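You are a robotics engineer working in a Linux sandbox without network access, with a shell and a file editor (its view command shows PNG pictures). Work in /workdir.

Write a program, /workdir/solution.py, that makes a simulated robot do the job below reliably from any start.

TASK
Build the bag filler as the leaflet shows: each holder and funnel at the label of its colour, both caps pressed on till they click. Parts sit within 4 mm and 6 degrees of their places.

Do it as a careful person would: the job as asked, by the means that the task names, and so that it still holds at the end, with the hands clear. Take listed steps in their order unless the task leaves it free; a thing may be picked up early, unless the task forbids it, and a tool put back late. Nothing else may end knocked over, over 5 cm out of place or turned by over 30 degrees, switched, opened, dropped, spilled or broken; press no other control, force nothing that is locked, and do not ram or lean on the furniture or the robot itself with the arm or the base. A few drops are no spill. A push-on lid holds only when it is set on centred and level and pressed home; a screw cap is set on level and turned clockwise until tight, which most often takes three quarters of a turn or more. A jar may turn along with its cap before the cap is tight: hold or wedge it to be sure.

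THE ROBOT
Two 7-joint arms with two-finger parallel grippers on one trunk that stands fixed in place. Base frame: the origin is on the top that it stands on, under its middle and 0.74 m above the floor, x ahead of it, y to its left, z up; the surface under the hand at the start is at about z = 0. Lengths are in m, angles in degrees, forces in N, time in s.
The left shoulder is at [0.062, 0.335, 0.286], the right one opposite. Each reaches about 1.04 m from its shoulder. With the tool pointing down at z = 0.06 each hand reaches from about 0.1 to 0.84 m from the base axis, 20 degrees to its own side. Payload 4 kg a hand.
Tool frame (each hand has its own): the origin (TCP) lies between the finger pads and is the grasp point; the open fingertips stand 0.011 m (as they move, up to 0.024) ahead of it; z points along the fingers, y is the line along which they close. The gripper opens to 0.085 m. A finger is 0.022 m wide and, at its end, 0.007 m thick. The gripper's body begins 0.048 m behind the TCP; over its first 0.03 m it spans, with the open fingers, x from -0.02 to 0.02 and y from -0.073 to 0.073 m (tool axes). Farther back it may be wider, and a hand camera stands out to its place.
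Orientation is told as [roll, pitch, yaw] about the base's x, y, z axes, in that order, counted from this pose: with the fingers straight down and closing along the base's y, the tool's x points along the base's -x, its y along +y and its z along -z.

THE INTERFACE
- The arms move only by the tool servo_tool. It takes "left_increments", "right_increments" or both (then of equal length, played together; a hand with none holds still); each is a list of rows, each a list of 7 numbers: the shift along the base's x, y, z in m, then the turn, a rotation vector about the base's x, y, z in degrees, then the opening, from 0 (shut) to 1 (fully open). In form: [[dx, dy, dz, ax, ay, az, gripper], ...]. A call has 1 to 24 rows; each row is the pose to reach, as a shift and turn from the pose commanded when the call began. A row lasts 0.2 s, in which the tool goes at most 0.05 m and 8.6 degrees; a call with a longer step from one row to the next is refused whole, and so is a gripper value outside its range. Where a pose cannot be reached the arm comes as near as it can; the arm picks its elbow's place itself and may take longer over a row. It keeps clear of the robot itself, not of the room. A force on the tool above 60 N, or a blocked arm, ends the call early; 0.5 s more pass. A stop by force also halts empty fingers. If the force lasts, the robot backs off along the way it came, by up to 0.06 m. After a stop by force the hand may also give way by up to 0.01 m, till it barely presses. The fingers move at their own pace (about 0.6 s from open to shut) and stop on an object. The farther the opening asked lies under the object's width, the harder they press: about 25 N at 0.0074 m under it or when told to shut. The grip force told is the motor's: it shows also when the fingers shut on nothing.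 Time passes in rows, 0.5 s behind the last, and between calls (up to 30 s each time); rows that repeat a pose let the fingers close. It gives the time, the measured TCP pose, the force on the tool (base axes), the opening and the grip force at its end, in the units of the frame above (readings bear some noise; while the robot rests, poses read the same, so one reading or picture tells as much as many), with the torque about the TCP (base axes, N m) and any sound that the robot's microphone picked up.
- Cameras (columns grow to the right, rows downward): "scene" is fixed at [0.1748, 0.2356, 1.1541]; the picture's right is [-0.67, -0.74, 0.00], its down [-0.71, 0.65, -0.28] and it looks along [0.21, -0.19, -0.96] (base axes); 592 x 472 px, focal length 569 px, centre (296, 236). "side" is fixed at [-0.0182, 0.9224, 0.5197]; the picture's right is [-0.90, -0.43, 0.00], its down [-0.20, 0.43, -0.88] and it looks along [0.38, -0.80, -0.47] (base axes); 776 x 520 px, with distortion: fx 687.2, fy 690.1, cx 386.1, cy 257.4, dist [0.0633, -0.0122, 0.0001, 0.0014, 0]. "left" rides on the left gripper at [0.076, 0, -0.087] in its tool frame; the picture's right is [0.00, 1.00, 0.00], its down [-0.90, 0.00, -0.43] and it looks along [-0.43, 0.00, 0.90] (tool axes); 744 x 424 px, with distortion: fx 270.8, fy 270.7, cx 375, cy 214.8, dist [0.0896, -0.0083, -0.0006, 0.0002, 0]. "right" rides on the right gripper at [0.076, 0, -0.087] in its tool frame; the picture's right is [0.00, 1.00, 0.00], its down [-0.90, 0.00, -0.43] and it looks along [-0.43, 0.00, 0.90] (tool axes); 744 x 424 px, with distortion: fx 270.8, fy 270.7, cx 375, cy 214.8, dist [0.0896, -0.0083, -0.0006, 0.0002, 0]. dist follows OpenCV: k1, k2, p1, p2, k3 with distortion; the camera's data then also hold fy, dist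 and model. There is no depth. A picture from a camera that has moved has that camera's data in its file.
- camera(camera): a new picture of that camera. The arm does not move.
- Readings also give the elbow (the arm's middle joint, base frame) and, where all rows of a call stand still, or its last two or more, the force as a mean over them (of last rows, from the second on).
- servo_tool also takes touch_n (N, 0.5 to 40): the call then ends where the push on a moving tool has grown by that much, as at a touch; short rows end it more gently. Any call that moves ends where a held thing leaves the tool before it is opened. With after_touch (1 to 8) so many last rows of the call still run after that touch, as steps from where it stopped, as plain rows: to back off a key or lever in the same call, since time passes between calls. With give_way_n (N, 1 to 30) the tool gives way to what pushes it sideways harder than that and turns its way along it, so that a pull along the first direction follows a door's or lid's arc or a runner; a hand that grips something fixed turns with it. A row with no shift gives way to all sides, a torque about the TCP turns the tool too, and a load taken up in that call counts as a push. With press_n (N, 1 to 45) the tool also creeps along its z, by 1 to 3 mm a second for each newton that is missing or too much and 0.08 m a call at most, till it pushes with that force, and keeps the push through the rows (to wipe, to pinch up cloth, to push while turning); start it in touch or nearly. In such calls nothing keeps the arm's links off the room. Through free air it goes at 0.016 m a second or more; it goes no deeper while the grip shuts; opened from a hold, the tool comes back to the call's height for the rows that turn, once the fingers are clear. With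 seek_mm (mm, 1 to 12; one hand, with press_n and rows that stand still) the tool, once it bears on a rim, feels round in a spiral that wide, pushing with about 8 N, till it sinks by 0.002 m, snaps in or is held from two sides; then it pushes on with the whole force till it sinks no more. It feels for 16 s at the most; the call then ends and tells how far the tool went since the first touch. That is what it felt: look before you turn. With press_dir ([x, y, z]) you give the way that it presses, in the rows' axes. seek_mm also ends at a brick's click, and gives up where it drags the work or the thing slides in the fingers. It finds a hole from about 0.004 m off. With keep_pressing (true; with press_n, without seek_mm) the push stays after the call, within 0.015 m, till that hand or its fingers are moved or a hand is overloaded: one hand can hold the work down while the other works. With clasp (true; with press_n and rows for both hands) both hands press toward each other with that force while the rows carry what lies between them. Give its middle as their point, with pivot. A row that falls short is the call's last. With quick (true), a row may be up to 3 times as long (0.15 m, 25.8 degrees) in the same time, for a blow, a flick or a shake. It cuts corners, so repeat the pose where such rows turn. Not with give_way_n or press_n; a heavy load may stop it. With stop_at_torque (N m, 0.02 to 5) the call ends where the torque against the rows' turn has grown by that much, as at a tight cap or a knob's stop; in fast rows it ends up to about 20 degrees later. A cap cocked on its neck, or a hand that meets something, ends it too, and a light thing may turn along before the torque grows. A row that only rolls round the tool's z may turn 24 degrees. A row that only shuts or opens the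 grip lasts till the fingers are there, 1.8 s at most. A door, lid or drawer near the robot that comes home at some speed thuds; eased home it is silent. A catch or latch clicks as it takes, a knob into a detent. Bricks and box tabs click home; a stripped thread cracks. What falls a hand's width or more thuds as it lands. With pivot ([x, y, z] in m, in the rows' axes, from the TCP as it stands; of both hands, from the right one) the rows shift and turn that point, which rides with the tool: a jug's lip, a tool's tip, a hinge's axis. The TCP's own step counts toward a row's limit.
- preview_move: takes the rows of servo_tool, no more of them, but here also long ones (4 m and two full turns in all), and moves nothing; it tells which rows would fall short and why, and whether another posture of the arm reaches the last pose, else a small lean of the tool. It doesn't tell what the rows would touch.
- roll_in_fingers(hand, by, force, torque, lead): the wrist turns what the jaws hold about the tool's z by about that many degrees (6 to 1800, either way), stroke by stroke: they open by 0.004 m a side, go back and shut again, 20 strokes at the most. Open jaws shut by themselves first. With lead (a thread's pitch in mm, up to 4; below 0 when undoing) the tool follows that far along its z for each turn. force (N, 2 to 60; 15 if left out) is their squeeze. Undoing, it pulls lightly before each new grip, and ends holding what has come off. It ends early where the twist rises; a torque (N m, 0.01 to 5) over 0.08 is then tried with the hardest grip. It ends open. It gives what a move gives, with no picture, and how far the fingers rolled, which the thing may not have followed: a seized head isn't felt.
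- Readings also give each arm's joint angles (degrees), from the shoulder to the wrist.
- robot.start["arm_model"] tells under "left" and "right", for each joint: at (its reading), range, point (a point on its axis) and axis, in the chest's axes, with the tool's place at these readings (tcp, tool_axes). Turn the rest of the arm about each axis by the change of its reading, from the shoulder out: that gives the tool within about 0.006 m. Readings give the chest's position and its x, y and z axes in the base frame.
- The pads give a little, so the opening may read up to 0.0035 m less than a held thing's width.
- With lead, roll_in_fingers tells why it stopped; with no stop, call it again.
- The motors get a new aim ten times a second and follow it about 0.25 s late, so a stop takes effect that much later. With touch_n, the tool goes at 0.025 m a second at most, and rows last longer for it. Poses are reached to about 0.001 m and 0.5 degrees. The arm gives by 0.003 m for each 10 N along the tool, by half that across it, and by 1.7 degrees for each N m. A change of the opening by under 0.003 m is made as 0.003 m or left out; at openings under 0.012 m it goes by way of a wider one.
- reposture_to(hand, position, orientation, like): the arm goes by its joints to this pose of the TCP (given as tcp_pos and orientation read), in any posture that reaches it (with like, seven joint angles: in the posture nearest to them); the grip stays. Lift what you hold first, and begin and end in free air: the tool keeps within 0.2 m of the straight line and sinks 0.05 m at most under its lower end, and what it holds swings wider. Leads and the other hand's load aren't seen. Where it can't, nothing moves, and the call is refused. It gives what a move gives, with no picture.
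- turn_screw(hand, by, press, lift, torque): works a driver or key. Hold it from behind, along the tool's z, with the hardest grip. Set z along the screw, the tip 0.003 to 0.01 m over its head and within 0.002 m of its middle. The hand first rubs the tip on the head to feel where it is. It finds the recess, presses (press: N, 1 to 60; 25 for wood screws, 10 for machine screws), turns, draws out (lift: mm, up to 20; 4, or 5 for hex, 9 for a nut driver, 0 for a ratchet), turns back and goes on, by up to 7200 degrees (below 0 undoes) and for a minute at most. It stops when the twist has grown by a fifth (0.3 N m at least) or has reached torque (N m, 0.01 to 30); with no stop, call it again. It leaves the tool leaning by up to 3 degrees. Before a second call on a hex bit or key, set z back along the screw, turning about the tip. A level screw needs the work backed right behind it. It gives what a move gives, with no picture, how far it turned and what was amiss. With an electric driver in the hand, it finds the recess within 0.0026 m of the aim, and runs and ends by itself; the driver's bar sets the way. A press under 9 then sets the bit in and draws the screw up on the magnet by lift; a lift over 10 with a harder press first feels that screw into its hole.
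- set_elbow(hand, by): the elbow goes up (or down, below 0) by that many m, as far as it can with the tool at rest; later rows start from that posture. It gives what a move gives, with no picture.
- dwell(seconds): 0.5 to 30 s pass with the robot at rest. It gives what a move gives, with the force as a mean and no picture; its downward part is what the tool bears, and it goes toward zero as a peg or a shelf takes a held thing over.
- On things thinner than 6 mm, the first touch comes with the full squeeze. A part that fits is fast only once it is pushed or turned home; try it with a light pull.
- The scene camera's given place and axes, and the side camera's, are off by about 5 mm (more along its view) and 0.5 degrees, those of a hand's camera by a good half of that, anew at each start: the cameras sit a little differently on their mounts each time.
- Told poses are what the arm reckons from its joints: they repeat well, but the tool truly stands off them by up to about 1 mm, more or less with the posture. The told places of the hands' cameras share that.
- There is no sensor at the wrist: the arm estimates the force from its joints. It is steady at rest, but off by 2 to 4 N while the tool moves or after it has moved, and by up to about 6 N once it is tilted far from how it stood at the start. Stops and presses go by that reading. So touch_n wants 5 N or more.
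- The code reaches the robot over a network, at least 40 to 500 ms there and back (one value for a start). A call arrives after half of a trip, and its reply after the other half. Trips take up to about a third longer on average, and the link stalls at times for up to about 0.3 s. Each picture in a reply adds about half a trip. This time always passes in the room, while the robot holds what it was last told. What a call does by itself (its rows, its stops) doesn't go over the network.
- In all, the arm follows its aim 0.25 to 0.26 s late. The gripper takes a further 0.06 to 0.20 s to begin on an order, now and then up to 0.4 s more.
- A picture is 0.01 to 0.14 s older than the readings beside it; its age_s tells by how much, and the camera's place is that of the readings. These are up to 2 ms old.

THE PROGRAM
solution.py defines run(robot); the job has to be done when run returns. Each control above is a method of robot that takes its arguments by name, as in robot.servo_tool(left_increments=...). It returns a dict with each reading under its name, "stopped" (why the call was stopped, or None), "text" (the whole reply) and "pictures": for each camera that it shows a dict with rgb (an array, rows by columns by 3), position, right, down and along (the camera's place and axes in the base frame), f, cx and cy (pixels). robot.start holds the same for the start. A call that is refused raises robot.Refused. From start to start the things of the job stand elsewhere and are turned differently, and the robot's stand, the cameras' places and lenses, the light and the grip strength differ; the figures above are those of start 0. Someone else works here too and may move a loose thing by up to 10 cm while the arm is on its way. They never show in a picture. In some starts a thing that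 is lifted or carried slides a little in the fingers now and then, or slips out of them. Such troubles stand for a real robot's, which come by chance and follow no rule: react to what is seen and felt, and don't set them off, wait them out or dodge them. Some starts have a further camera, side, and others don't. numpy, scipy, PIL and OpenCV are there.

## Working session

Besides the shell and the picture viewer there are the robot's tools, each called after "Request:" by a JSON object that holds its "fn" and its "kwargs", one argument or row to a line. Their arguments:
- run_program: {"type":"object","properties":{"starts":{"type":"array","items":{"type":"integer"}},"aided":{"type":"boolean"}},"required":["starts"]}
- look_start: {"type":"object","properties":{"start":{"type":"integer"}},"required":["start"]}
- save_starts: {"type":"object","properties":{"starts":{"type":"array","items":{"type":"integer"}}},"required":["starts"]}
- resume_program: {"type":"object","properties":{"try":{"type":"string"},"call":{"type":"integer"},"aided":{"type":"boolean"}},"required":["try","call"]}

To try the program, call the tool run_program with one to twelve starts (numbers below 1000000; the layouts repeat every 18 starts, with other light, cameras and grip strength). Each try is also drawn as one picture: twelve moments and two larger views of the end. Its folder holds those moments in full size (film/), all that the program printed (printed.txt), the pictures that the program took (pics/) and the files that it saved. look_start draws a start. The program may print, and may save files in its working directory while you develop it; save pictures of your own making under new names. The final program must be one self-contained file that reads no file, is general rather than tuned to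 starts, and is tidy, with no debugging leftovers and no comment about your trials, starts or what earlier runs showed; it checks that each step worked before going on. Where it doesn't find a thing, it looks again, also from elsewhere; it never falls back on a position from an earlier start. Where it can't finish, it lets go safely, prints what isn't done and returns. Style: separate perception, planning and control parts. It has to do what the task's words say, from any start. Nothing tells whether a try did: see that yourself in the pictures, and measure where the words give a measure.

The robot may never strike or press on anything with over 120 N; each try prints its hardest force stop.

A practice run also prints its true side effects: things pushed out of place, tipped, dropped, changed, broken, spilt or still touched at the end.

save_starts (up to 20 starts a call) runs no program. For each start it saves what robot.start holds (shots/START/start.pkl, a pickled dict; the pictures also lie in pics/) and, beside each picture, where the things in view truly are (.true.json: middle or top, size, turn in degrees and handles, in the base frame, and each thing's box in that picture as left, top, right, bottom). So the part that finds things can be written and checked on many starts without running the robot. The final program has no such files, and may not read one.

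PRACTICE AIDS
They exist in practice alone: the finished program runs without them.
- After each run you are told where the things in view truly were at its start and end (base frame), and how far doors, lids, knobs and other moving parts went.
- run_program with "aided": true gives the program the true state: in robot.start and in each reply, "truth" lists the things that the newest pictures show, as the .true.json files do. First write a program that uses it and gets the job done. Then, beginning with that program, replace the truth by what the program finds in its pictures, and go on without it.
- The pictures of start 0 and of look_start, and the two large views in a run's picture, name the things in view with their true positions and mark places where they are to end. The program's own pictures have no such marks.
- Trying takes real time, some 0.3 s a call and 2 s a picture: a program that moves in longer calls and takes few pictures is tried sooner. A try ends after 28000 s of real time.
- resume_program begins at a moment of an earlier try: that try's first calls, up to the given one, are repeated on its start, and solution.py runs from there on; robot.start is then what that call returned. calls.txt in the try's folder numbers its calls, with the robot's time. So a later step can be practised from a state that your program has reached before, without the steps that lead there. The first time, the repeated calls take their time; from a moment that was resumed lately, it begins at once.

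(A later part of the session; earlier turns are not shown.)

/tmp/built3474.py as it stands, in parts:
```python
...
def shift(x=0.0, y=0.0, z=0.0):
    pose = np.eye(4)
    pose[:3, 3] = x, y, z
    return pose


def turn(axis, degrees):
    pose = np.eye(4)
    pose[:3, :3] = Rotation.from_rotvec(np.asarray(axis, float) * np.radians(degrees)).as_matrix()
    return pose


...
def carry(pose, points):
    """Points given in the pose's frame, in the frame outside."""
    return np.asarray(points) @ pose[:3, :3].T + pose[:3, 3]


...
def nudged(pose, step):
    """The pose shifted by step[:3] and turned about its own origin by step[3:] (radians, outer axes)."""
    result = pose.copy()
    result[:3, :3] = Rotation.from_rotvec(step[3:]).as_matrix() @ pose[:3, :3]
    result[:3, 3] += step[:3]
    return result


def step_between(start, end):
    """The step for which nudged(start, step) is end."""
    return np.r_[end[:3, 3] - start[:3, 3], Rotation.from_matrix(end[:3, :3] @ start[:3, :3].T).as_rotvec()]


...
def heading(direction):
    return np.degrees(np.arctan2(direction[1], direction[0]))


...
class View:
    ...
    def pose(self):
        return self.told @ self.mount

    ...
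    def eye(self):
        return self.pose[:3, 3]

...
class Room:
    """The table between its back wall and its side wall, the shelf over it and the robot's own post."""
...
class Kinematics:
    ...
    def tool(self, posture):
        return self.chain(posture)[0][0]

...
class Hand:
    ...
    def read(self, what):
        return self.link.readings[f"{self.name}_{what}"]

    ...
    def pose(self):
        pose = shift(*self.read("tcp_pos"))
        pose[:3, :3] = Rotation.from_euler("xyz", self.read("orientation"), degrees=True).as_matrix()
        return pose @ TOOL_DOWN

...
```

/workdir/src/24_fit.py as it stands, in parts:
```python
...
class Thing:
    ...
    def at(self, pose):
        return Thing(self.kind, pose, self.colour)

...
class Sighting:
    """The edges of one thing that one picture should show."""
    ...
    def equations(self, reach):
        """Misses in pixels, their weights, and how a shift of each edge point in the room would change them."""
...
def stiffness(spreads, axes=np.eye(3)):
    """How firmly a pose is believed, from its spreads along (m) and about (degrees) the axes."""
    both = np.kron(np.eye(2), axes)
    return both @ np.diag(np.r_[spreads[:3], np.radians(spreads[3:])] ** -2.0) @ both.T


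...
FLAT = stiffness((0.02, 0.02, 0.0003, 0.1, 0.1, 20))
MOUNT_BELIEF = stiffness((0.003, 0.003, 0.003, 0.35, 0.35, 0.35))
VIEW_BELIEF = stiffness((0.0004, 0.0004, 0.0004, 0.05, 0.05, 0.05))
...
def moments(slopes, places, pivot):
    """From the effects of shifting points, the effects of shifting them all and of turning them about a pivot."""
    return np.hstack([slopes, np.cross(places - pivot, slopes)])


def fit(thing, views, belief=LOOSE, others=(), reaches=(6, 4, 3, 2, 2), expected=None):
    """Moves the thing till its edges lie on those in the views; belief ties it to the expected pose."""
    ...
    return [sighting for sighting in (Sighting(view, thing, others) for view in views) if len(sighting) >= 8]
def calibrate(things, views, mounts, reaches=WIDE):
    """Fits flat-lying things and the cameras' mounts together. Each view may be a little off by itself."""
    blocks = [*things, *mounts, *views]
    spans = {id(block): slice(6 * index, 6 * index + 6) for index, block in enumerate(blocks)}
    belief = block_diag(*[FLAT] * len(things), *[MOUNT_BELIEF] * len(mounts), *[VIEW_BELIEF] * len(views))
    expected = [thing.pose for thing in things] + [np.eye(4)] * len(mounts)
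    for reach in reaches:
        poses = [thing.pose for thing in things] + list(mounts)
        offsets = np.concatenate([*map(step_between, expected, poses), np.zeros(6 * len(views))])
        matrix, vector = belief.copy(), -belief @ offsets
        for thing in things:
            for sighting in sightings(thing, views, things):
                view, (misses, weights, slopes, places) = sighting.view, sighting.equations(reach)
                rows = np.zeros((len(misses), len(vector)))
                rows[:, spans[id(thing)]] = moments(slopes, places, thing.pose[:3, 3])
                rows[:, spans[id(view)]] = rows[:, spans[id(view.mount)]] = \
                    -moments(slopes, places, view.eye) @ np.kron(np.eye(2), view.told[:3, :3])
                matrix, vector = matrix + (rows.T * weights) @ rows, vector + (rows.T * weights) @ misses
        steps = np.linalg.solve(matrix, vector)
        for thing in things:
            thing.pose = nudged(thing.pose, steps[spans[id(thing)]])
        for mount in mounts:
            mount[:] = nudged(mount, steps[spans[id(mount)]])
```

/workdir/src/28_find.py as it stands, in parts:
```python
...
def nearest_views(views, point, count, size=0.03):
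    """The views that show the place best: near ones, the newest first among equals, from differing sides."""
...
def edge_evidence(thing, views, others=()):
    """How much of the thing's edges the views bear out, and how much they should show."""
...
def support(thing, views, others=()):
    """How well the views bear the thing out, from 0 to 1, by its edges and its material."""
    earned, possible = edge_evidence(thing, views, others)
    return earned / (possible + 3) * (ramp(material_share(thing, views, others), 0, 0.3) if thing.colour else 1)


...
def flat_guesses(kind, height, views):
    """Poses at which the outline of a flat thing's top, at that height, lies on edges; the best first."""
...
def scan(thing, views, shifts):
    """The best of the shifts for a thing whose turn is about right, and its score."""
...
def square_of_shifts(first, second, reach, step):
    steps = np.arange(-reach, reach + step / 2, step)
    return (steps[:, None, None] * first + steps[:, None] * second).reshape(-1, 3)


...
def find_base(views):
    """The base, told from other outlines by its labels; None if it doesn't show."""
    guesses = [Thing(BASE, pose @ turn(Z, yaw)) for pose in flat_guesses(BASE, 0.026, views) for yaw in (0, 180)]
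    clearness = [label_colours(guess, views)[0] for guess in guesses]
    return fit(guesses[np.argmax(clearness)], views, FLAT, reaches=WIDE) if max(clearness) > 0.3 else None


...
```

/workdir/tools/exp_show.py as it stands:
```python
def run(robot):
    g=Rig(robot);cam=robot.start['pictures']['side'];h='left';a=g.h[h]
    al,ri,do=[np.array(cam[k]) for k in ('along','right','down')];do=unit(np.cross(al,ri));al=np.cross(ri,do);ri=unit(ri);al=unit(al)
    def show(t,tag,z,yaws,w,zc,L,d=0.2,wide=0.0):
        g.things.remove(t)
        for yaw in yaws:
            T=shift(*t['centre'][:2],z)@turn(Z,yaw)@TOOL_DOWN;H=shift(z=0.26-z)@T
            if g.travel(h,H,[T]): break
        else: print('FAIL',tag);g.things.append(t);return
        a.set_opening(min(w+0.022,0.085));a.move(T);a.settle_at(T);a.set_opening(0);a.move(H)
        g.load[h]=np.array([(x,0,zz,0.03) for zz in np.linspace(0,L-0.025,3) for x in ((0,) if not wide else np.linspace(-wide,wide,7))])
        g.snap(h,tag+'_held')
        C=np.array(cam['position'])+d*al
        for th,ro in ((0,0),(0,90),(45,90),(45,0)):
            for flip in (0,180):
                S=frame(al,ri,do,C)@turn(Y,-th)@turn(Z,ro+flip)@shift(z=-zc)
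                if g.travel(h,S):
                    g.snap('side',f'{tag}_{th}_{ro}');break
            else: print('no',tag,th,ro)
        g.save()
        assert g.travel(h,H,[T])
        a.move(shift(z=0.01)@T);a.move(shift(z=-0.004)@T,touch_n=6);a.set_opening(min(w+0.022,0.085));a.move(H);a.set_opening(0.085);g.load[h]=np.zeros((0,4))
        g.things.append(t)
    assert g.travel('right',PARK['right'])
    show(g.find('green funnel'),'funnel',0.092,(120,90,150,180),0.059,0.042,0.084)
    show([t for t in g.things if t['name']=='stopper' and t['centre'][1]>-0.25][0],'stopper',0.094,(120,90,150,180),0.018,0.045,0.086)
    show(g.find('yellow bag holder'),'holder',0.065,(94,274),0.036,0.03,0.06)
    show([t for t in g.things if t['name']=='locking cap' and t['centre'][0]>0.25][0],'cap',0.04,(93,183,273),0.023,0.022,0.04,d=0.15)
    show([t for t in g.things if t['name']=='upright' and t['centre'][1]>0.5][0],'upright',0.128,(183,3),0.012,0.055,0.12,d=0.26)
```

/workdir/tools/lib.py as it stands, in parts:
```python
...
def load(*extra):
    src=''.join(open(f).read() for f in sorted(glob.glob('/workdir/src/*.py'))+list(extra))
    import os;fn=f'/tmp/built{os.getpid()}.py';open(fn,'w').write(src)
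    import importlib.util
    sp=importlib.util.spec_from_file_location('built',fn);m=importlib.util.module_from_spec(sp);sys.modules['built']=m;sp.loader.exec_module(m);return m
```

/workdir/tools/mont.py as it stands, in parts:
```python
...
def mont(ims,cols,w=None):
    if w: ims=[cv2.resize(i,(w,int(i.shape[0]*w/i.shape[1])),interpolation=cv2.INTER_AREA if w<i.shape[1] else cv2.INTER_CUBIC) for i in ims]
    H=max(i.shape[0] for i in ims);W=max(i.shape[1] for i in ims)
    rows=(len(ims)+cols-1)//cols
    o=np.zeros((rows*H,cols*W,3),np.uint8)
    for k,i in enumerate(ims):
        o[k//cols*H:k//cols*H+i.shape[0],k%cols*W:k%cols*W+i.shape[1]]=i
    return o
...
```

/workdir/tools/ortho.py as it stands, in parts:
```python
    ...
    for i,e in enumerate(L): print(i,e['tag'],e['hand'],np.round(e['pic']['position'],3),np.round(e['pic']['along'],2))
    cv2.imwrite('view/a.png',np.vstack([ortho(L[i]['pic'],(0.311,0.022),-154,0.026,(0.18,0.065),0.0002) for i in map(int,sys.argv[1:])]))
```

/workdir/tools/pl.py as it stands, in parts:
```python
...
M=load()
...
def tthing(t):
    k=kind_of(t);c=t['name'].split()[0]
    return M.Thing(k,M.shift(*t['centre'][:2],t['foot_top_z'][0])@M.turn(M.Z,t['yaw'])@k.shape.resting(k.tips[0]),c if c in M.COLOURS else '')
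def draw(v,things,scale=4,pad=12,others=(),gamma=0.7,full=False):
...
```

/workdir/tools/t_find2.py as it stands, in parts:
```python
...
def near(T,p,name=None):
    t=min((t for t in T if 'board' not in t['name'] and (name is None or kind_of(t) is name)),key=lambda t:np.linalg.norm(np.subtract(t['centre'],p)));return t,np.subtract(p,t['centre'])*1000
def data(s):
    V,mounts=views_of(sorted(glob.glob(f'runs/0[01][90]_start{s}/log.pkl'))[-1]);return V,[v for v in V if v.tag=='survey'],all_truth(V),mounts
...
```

```bash
cd /workdir && cat > tools/t_b.py <<'EOF'
from t_find2 import *
for s in map(int,sys.argv[1:]):
    V,S,T,mounts=data(s);ms=list(mounts.values());C=[v for v in V if v.tag in('survey','base')]
    def rep(tag,base): print(s,tag,[(M.step_between(np.eye(4),m)*U).round(1).tolist() for m in ms],(near(T,base.middle,M.BASE)[1][:2]).round(1),round(M.support(base,C),2))
    base=M.find_base(S);p=base.pose;M.calibrate([base],C,ms);rep('base ',base)
    M.calibrate([base],C,ms);rep('twice',base)
    for m in ms: m[:]=np.eye(4)
    things=[base.at(p)]+[M.Thing(k,M.flat_guesses(k,h,S)[0]) for k,h in ((M.DECK,0.026),(M.FUNNEL_BOARD,0.008),(M.FRAME_BOARD,0.008))]
    M.calibrate(things,C,ms,(12,10,8,6,4));rep('all  ',things[0])
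    M.calibrate(things[:2],C,ms,(4,3,2,2));rep('then ',things[0])
EOF
export OMP_NUM_THREADS=1; python3 tools/t_b.py 6 7 9 > /tmp/o1 & python3 tools/t_b.py 11 16 17 > /tmp/o2; wait; cat /tmp/o1 /tmp/o2
```

```text
6 base  [[-0.8, 0.6, 0.8, 0.1, 0.1, 0.3], [0.9, 1.8, -1.3, 0.3, -0.2, -0.0]] [-3.2 -3. ] 0.59
6 twice [[-0.8, -0.2, 0.8, 0.1, 0.1, 0.3], [0.2, 1.3, -1.7, 0.4, -0.2, -0.1]] [-2.6 -2.2] 0.6
6 all   [[-1.6, -0.3, -0.7, 0.1, 0.3, 0.4], [-0.6, -0.2, -2.3, 0.1, -0.1, -0.1]] [-2.7 -1.9] 0.59
6 then  [[-1.2, -0.4, -0.2, 0.1, 0.3, 0.4], [-0.4, 0.1, -2.4, 0.1, -0.1, -0.0]] [-2.6 -1.9] 0.59
7 base  [[0.3, -1.8, 0.7, -0.1, -0.1, 0.3], [-0.7, 1.1, -2.1, -0.2, 0.3, -0.0]] [1.3 1.1] 0.6
7 twice [[-0.1, -1.0, 0.6, -0.1, 0.0, -0.0], [0.6, 2.5, -1.8, -0.2, 0.3, 0.1]] [0.  0.4] 0.76
7 all   [[-0.3, -1.6, 1.0, -0.1, 0.1, -0.0], [0.1, 1.3, -1.4, -0.2, 0.2, -0.0]] [0.6 0.6] 0.73
7 then  [[-0.5, -1.4, 1.1, -0.1, 0.1, -0.1], [0.3, 2.3, -1.5, -0.2, 0.3, 0.1]] [-0.   0.4] 0.75
9 base  [[-1.1, -1.5, -2.4, -0.3, 0.3, -0.2], [2.2, -0.5, -6.5, -0.1, -0.0, -0.1]] [0.3 0.6] 0.73
9 twice [[-1.1, -1.6, -2.4, -0.3, 0.3, -0.2], [1.6, -0.6, -6.7, -0.1, 0.1, -0.1]] [0.4 0.4] 0.75
9 all   [[-0.4, -1.5, -4.1, -0.4, 0.1, -0.1], [0.6, -0.0, -5.9, 0.0, 0.2, -0.1]] [0.1 0.6] 0.66
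9 then  [[-1.0, -1.0, -4.0, -0.3, 0.3, -0.2], [1.5, 1.1, -7.7, 0.2, 0.2, -0.1]] [0.3 0.6] 0.72
11 base  [[0.4, 0.1, 3.0, 0.4, 0.2, 0.1], [0.5, 1.1, -4.7, 0.2, -0.2, 0.1]] [-0.2 -1.1] 0.69
11 twice [[1.8, 0.1, 2.2, 0.5, 0.2, 0.2], [-0.0, 0.7, -5.0, 0.2, -0.1, 0.2]] [ 0.6 -0.7] 0.77
11 all   [[-1.8, 0.8, 1.5, 0.3, 0.4, 0.1], [0.6, 1.8, -5.2, 0.2, -0.1, -0.0]] [-0.8 -1.4] 0.66
11 then  [[-1.3, -0.1, 1.7, 0.3, 0.4, 0.2], [0.0, 1.6, -5.7, 0.2, -0.1, 0.1]] [-0.3 -1. ] 0.71
16 base  [[0.9, -0.9, 0.7, -0.0, -0.0, -0.3], [1.3, 0.3, -2.3, 0.4, 0.0, -0.1]] [-0.3 -0.2] 0.76
16 twice [[0.9, -0.9, 0.7, -0.0, -0.0, -0.3], [1.3, 0.1, -2.7, 0.4, 0.0, -0.1]] [-0.2 -0.1] 0.76
16 all   [[1.0, -1.4, 1.6, -0.0, -0.0, -0.3], [1.7, 0.4, -1.0, 0.4, 0.0, -0.1]] [-0.5 -0.3] 0.75
16 then  [[0.9, -1.5, 1.7, -0.0, 0.0, -0.3], [1.1, 0.0, -1.1, 0.4, 0.1, -0.1]] [-0.3 -0.2] 0.76
17 base  [[3.1, -2.0, 2.9, 0.0, -0.1, 0.2], [-2.2, 2.4, 7.1, 0.3, -0.2, -0.3]] [0.6 1.3] 0.56
17 twice [[5.2, -3.0, 2.9, 0.0, 0.2, 0.1], [-2.5, 2.0, 8.0, 0.1, -0.2, -0.3]] [0.1 0.8] 0.76
17 all   [[3.3, -1.9, 2.7, 0.2, 0.2, 0.2], [-2.9, 2.2, 6.4, 0.2, -0.0, -0.3]] [0.4 1. ] 0.63
17 then  [[5.2, -3.0, 2.8, 0.0, 0.2, 0.2], [-2.7, 2.2, 8.0, 0.2, -0.1, -0.3]] [0.1 0.7] 0.76
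```

```bash
cd /workdir && sed -i 's/MOUNT_BELIEF = stiffness((0.003, 0.003, 0.003, 0.35, 0.35, 0.35))/MOUNT_BELIEF = stiffness((0.003, 0.003, 0.005, 0.3, 0.3, 0.3))/' src/24_fit.py && cat > tools/t_b.py <<'EOF'
from t_find2 import *
V,S,T,mounts=data(6);ms=list(mounts.values());C=[v for v in V if v.tag in('survey','base')]
base=M.find_base(S);M.calibrate([base],C,ms);M.calibrate([base],C,ms)
W=sorted(C,key=lambda v:-len(M.Sighting(v,base)))[:9]
ims=[draw(v,[base],620) for v in W]
for v,i in zip(W,ims): cv2.putText(i,f"{v.hand} {v.tag} {M.heading(v.tool[:3,0]):.0f}",(3,16),0,0.6,(0,255,255),2)
cv2.imwrite('view/a.png',mont(ims,3))
EOF
rm -f view/a.png; python3 tools/t_b.py
```

```text
(no output)
```

View /workdir/view/a.png

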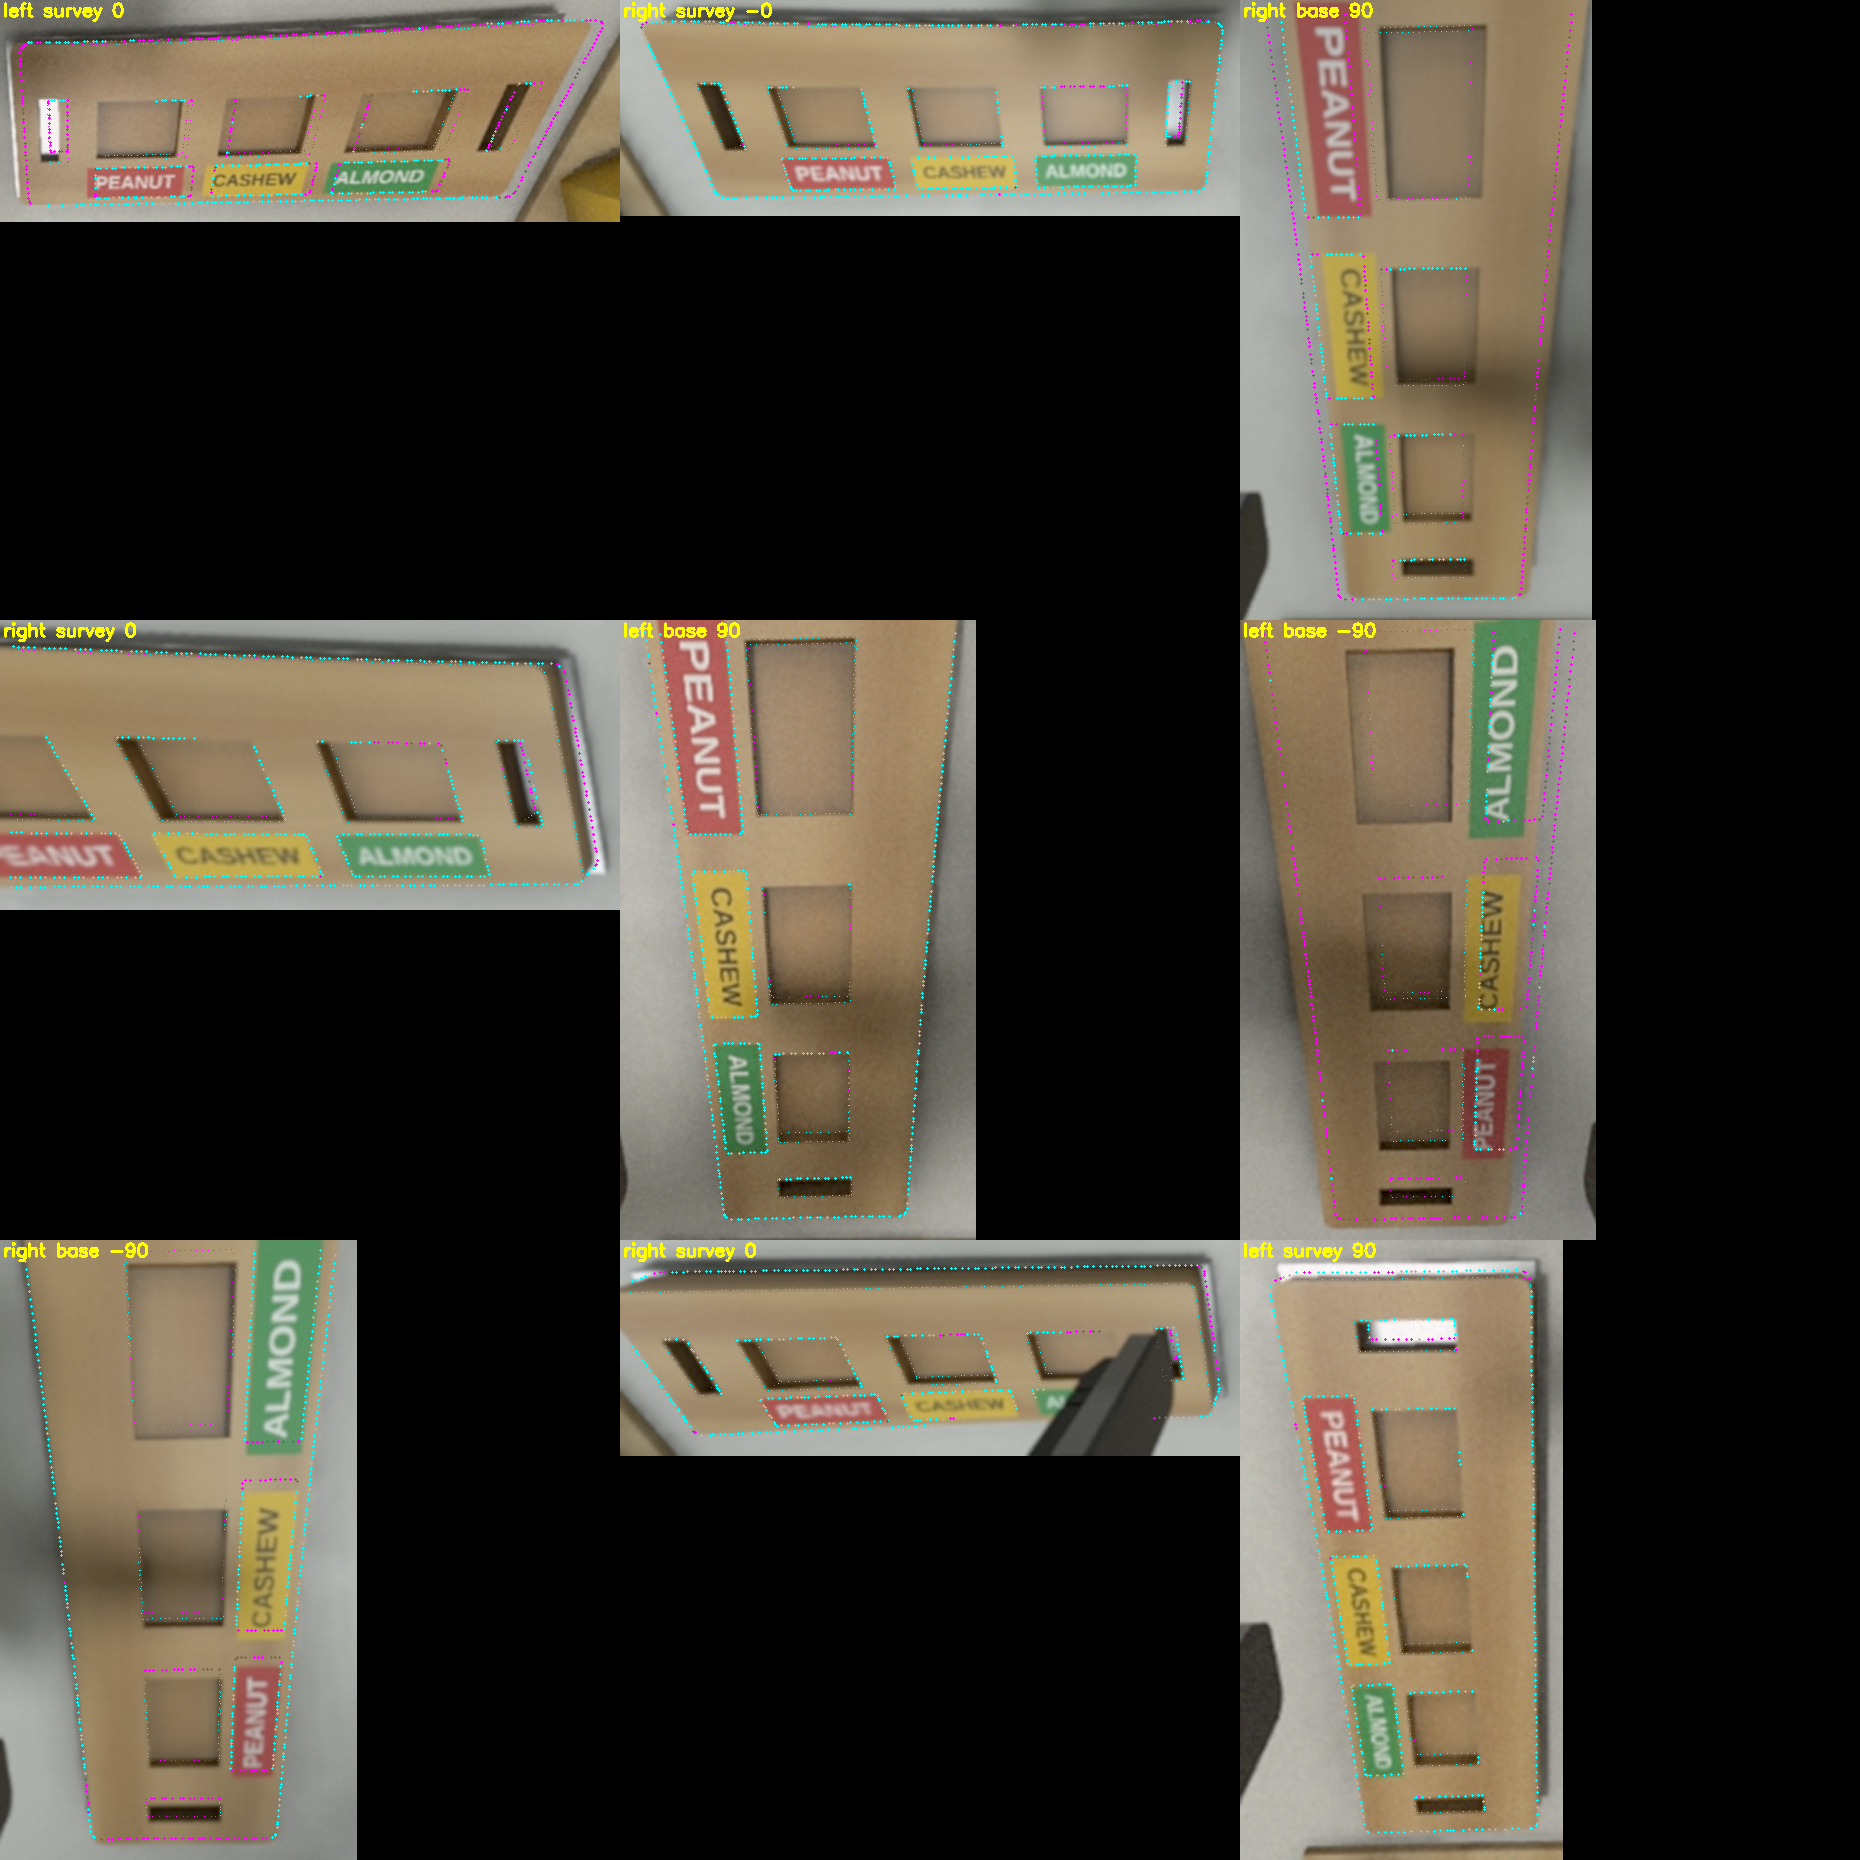

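```bash
cd /workdir && python3 - <<'EOF'
p='/workdir/src/24_fit.py';s=open(p).read()
s=s[:s.index("def calibrate(")].rstrip()+"\n"
open(p,'w').write(s)
p='/workdir/src/28_find.py';s=open(p).read()
s+='''

def calibrate(base, views, mounts, reaches=(0.015, 0.003)):
    """Moves the base and the cameras' mounts till all views, each a little off by itself, agree on the base."""
    spans = {id(block): slice(6 * index, 6 * index + 6) for index, block in enumerate([base, *mounts, *views])}
    belief = block_diag(FLAT, *[MOUNT_BELIEF] * len(mounts), *[VIEW_BELIEF] * len(views))
    for reach in reaches:
        level = shift(*base.pose[:2, 3]) @ turn(Z, heading(base.pose[:, 0]))
        offsets = [step_between(level, base.pose)] + [step_between(np.eye(4), mount) for mount in mounts]
        matrix, vector = belief.copy(), -belief @ np.r_[np.concatenate(offsets), np.zeros(6 * len(views))]
        for view in views:
            if len(Sighting(view, base)) < 150:
                continue
            seen = fit(base.at(scan(base, [view], square_of_shifts(X, Y, reach, 0.0015))[1]), [view], ROUGHLY_FLAT)
            if support(seen, [view]) < 0.5:
                continue
            sighting = Sighting(view, seen)
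            misses, weights, slopes, places = sighting.equations(2)
            misses += (slopes * (places - carry(base.pose, sighting.points))).sum(1)
            rows = np.zeros((len(misses), len(vector)))
            rows[:, spans[id(base)]] = moments(slopes, places, base.pose[:3, 3])
            rows[:, spans[id(view)]] = rows[:, spans[id(view.mount)]] = \\
                -moments(slopes, places, view.eye) @ np.kron(np.eye(2), view.told[:3, :3])
            matrix, vector = matrix + (rows.T * weights) @ rows, vector + (rows.T * weights) @ misses
        steps = np.linalg.solve(matrix, vector)
        base.pose = nudged(base.pose, steps[spans[id(base)]])
        for mount in mounts:
            mount[:] = nudged(mount, steps[spans[id(mount)]])
'''
open(p,'w').write(s)
p='/workdir/src/24_fit.py';s=open(p).read()
s=s.replace("MOUNT_BELIEF =","ROUGHLY_FLAT = stiffness((0.02, 0.02, 0.004, 0.5, 0.5, 3))\nMOUNT_BELIEF =")
open(p,'w').write(s)
EOF
cat > tools/t_b.py <<'EOF'
from t_find2 import *
for s in map(int,sys.argv[1:]):
    V,S,T,mounts=data(s);ms=list(mounts.values());C=[v for v in V if v.tag in('survey','base')]
    def rep(tag,base): print(s,tag,*[(M.step_between(np.eye(4),m)*U).round(1).tolist() for m in ms],(near(T,base.middle,M.BASE)[1]).round(1),round(M.support(base,C),2))
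    base=M.find_base(S);t0=time.time();M.calibrate(base,C,ms);rep(round(time.time()-t0),base)
EOF
export OMP_NUM_THREADS=1; python3 tools/t_b.py 6 7 9 0 2 > /tmp/o1 & python3 tools/t_b.py 11 16 17 5 10 > /tmp/o2; wait; cat /tmp/o1 /tmp/o2
```

```text
6 3 [2.9, -2.6, -1.3, 0.1, 0.0, 0.4] [-2.4, -1.1, -3.8, 0.3, -0.2, -0.0] [0.2 0.6 1. ] 0.74
7 3 [-0.3, -1.4, 1.6, -0.1, 0.1, -0.0] [0.7, 2.0, -0.6, -0.2, 0.2, 0.1] [-0.   0.4  1. ] 0.75
9 3 [-1.1, -0.6, -4.6, -0.3, 0.3, -0.1] [1.6, 0.3, -9.0, -0.1, 0.0, -0.1] [0.4 0.1 1. ] 0.75
0 3 [0.8, 0.5, -4.8, -0.0, 0.1, -0.2] [0.4, 1.1, 1.5, 0.4, -0.1, -0.1] [0.2 0.3 1. ] 0.83
2 6 [1.8, 1.8, -0.4, -0.1, -0.2, -0.1] [-1.8, 2.3, 1.0, 0.4, 0.0, -0.1] [-0.7 -0.1  1. ] 0.74
11 4 [1.6, 0.1, 1.5, 0.4, 0.2, 0.2] [-0.0, 1.4, -5.6, 0.2, -0.1, 0.2] [ 0.5 -0.9  1. ] 0.77
16 3 [0.9, -1.9, 2.9, -0.0, -0.0, -0.3] [1.3, -0.9, -0.0, 0.3, 0.0, -0.1] [-0.3 -0.3  1. ] 0.75
17 4 [5.1, -3.3, 3.3, 0.0, 0.2, 0.1] [-2.7, 1.9, 8.7, 0.2, -0.1, -0.3] [0.1 0.7 1. ] 0.76
5 5 [-1.0, -1.3, -0.2, 0.1, -0.0, -0.3] [-2.1, 0.9, -2.6, 0.1, -0.2, -0.1] [0.1 0.  1. ] 0.76
10 7 [1.2, -1.0, -3.9, 0.3, -0.3, 0.2] [-0.1, 0.8, 3.4, 0.1, -0.3, -0.0] [ 0.2 -0.2  1. ] 0.78
```

```bash
cd /workdir && sed -i 's/M.calibrate(\[base\],/M.calibrate(base,/' tools/t_find2.py && export OMP_NUM_THREADS=1; python3 tools/t_find2.py 0 1 2 3 4 5 6 7 8 > /tmp/o1 & python3 tools/t_find2.py 17 9 10 11 12 13 14 15 16 > /tmp/o2; wait; cat /tmp/o1 /tmp/o2 | cut -c1-200
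```

```text
== 0 room 0.709 -0.701 [0, 2, 0, 0, 0] [0.82, 0.44, 0.59, 0.76, 0.73] 0.9 ryg 12.1
ub .74 .70 |fr .73 |fy .77 |fg .79 |hr .54 |hy .71 |hg .70 |cb .93 .91 |sw .82 .78 .77 |
== 1 room 0.721 -0.596 [0, 1, 2, 1, 5] [0.75, 0.41, 0.49, 0.7, 0.43] 0.91 ryg 11.1
ub .62 .60 |fr .75 |fy .72 |fg .72 |hr .72 |hy .67 |hg .65 |cb .94 .93 |sw .80 .63 .69 |
== 2 room 0.667 -0.65 [0, 1, 1, 0, 0] [0.74, 0.4, 0.45, 0.66, 0.66] 0.83 ryg 12.2
ub .64 .63 |fr .62 |fy .69 |fg .65 |hr .62 |hy .59 |hg .59 |cb .86 .79 |sw .73 .71 MISSING|
== 3 room 0.721 -0.698 [0, 1, 0, 0, 2] [0.72, 0.45, 0.52, 0.7, 0.49] 0.89 ryg 16.9
ub .65 .65 |fr .75 |fy .67 |fg .73 |hr .58 |hy .57 |hg .63 |cb .93 .89 |sw .80 .74 .63 |
== 4 room 0.721 -0.551 [0, 2, 1, 0, 0] [0.78, 0.42, 0.47, 0.74, 0.71] 0.91 ryg 15.3
ub .61 .55 |fr .74 |fy .71 |fg .75 |hr .58 |hy .64 |hg .63 |cb .93 .93 |sw .78 .66 .66 |
== 5 room 0.721 -0.701 [0, 1, 1, 0, 0] [0.76, 0.49, 0.45, 0.69, 0.73] 0.89 ryg 11.6
ub .62 .60 |fr .73 |fy .79 |fg .75 |hr .69 |hy .71 |hg .67 |cb .93 .91 |sw .80 .80 .78 |
== 6 room 0.712 -0.65 [0, 2, 0, 1, 1] [0.73, 0.42, 0.54, 0.66, 0.64] 0.86 ryg 11.9
ub .64 .60 |fr .63 |fy .67 |fg .63 |hr .49 |hy .55 |hg .52 |cb .92 .89 |sw .74 .72 .73 |
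== 7 room 0.67 -0.644 [0, 1, 2, 0, 0] [0.75, 0.45, 0.38, 0.63, 0.64] 0.88 ryg 17.6
ub .58 .55 |fr .77 |fy .77 |fg .73 |hr .66 |hy .66 |hg .66 |cb .89 .81 |sw .80 .79 .68 |
== 8 room 0.718 -0.698 [0, 2, 0, 0, 1] [0.73, 0.45, 0.56, 0.76, 0.73] 0.9 ryg 8.6
ub .67 .63 |fr .69 |fy .69 |fg .71 |hr .61 |hy .59 |hg .54 |cb .94 .90 |sw .78 .78 .75 |
== 17 room 0.718 -0.659 [0, 2, 1, 1, 1] [0.74, 0.43, 0.55, 0.75, 0.67] 0.92 ryg 15.3
ub .67 .62 |fr .78 |fy .65 |fg .64 |hr .55 |hy .59 BAD[0, 0, -3]t91/0 |hg .54 BAD[1, 0, -1]t89/0 |cb .85 .77 |sw .75 .73 .67 |
== 9 room 0.709 -0.491 [0, 0, 0, 0, 10] [0.74, 0.45, 0.52, 0.73, 0.45] 0.88 ryg 9.7
ub .63 .47 |fr .64 |fy .64 |fg .69 |hr .54 |hy .57 |hg .53 |cb .93 .92 |sw .73 .72 .58 |
== 10 room 0.667 -0.71 [0, 0, 0, 0, 6] [0.78, 0.47, 0.47, 0.69, 0.71] 0.93 ryg 15.3
ub .55 .48 |fr .75 |fy .77 |fg .75 |hr .65 |hy .66 |hg .67 |cb .92 .92 |sw .82 .80 .71 |
== 11 room 0.715 -0.695 [1, 1, 1, 1, 1] [0.76, 0.46, 0.5, 0.7, 0.72] 0.87 ryg 13.7
ub .67 .64 |fr .73 |fy .73 |fg .72 |hr .65 |hy .63 |hg .67 |cb .93 .89 |sw .78 .73 MISSING|
== 12 room 0.724 -0.596 [1, 2, 0, 0, 3] [0.73, 0.44, 0.56, 0.74, 0.72] 0.87 ryg 13.2
ub .71 .66 |fr .63 |fy .63 |fg .65 |hr .54 |hy .59 |hg .55 |cb .90 .87 |sw .70 .69 .68 |
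== 13 room 0.673 -0.65 [0, 2, 0, 0, 10] [0.77, 0.37, 0.43, 0.72, 0.62] 0.92 ryg 13.0
ub .68 .63 |fr MISSING|fy .74 |fg .73 |hr .62 |hy .61 |hg .61 |cb .94 .94 |sw .78 .75 .76 |
== 14 room 0.718 -0.599 [0, 2, 1, 0, 2] [0.79, 0.43, 0.59, 0.74, 0.76] 0.93 ryg 11.7
ub .65 .63 |fr .70 |fy .74 |fg .74 |hr .65 |hy .67 |hg .70 |cb .93 .88 |sw .79 .76 .66 |
== 15 room 0.718 -0.758 [0, 2, 1, 0, 2] [0.77, 0.47, 0.52, 0.73, 0.74] 0.92 ryg 9.9
ub .66 .65 |fr .71 |fy .71 |fg .64 |hr .64 |hy .68 |hg .61 |cb .94 .93 |sw .80 .76 .78 |
== 16 room 0.724 -0.599 [0, 2, 2, 0, 1] [0.75, 0.41, 0.47, 0.74, 0.73] 0.92 ryg 9.1
ub .65 .64 |fr .65 |fy .67 |fg .64 |hr .57 |hy .61 |hg .55 BAD[2, -2, 0]t4/0 |cb .92 .91 |sw .73 .75 .60 |
```

```bash
cd /workdir && cat >> tools/t_find2.py <<'EOF'
def saved(s):
    V,S,T,mounts=data(s);d=pickle.load(open(f'/workdir/view/scene{s}.pkl','rb'))
    for h in mounts: mounts[h][:]=d['mounts'][h]
    K={k.name:k for k in vars(M).values() if isinstance(k,M.Kind)}
    return V,S,T,[M.Thing(K[n],p,c) for n,p,c in d['things']],M.Room(*d['room'])
EOF
cat > tools/t_b.py <<'EOF'
from t_find2 import *
ims=[]
for s,c in ((17,'yellow'),(17,'green'),(16,'green')):
    V,S,T,things,room=saved(s)
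    t=[t for t in things if t.kind is M.HOLDER and t.colour==c][0];oth=[o for o in things if o is not t];W=M.nearest_views(S,t.middle,6)
    u=tthing([u for u in T if u['name']==c+' bag holder'][0]);u.colour=c;M.fit(u,W,others=oth)
    print(s,c,np.round(M.edge_evidence(t,W,oth)),np.round(M.edge_evidence(u,W,oth)),M.heading(t.pose[:,0]),M.heading(u.pose[:,0]),[round(M.scan(x,W[:4],M.square_of_shifts(M.X,M.Y,.006,.003))[0],2) for x in (t,u)])
    for x in (t,u): ims+=[draw(v,[x],280,others=oth) for v in W]
cv2.imwrite('view/a.png',mont([i if i is not None else np.zeros((9,9,3),'uint8') for i in ims],6))
EOF
rm -f view/a.png; python3 tools/t_b.py
```

```text
17 yellow [219. 367.] [436. 822.] -142.21853834357188 -65.83930028539706 [np.float64(0.89), np.float64(0.88)]
17 green [335. 614.] [471. 847.] -151.88011577133466 -89.44317881772251 [np.float64(0.89), np.float64(0.89)]
16 green [441. 797.] [441. 817.] 83.54383479634316 83.0300807165243 [np.float64(0.94), np.float64(0.92)]
```

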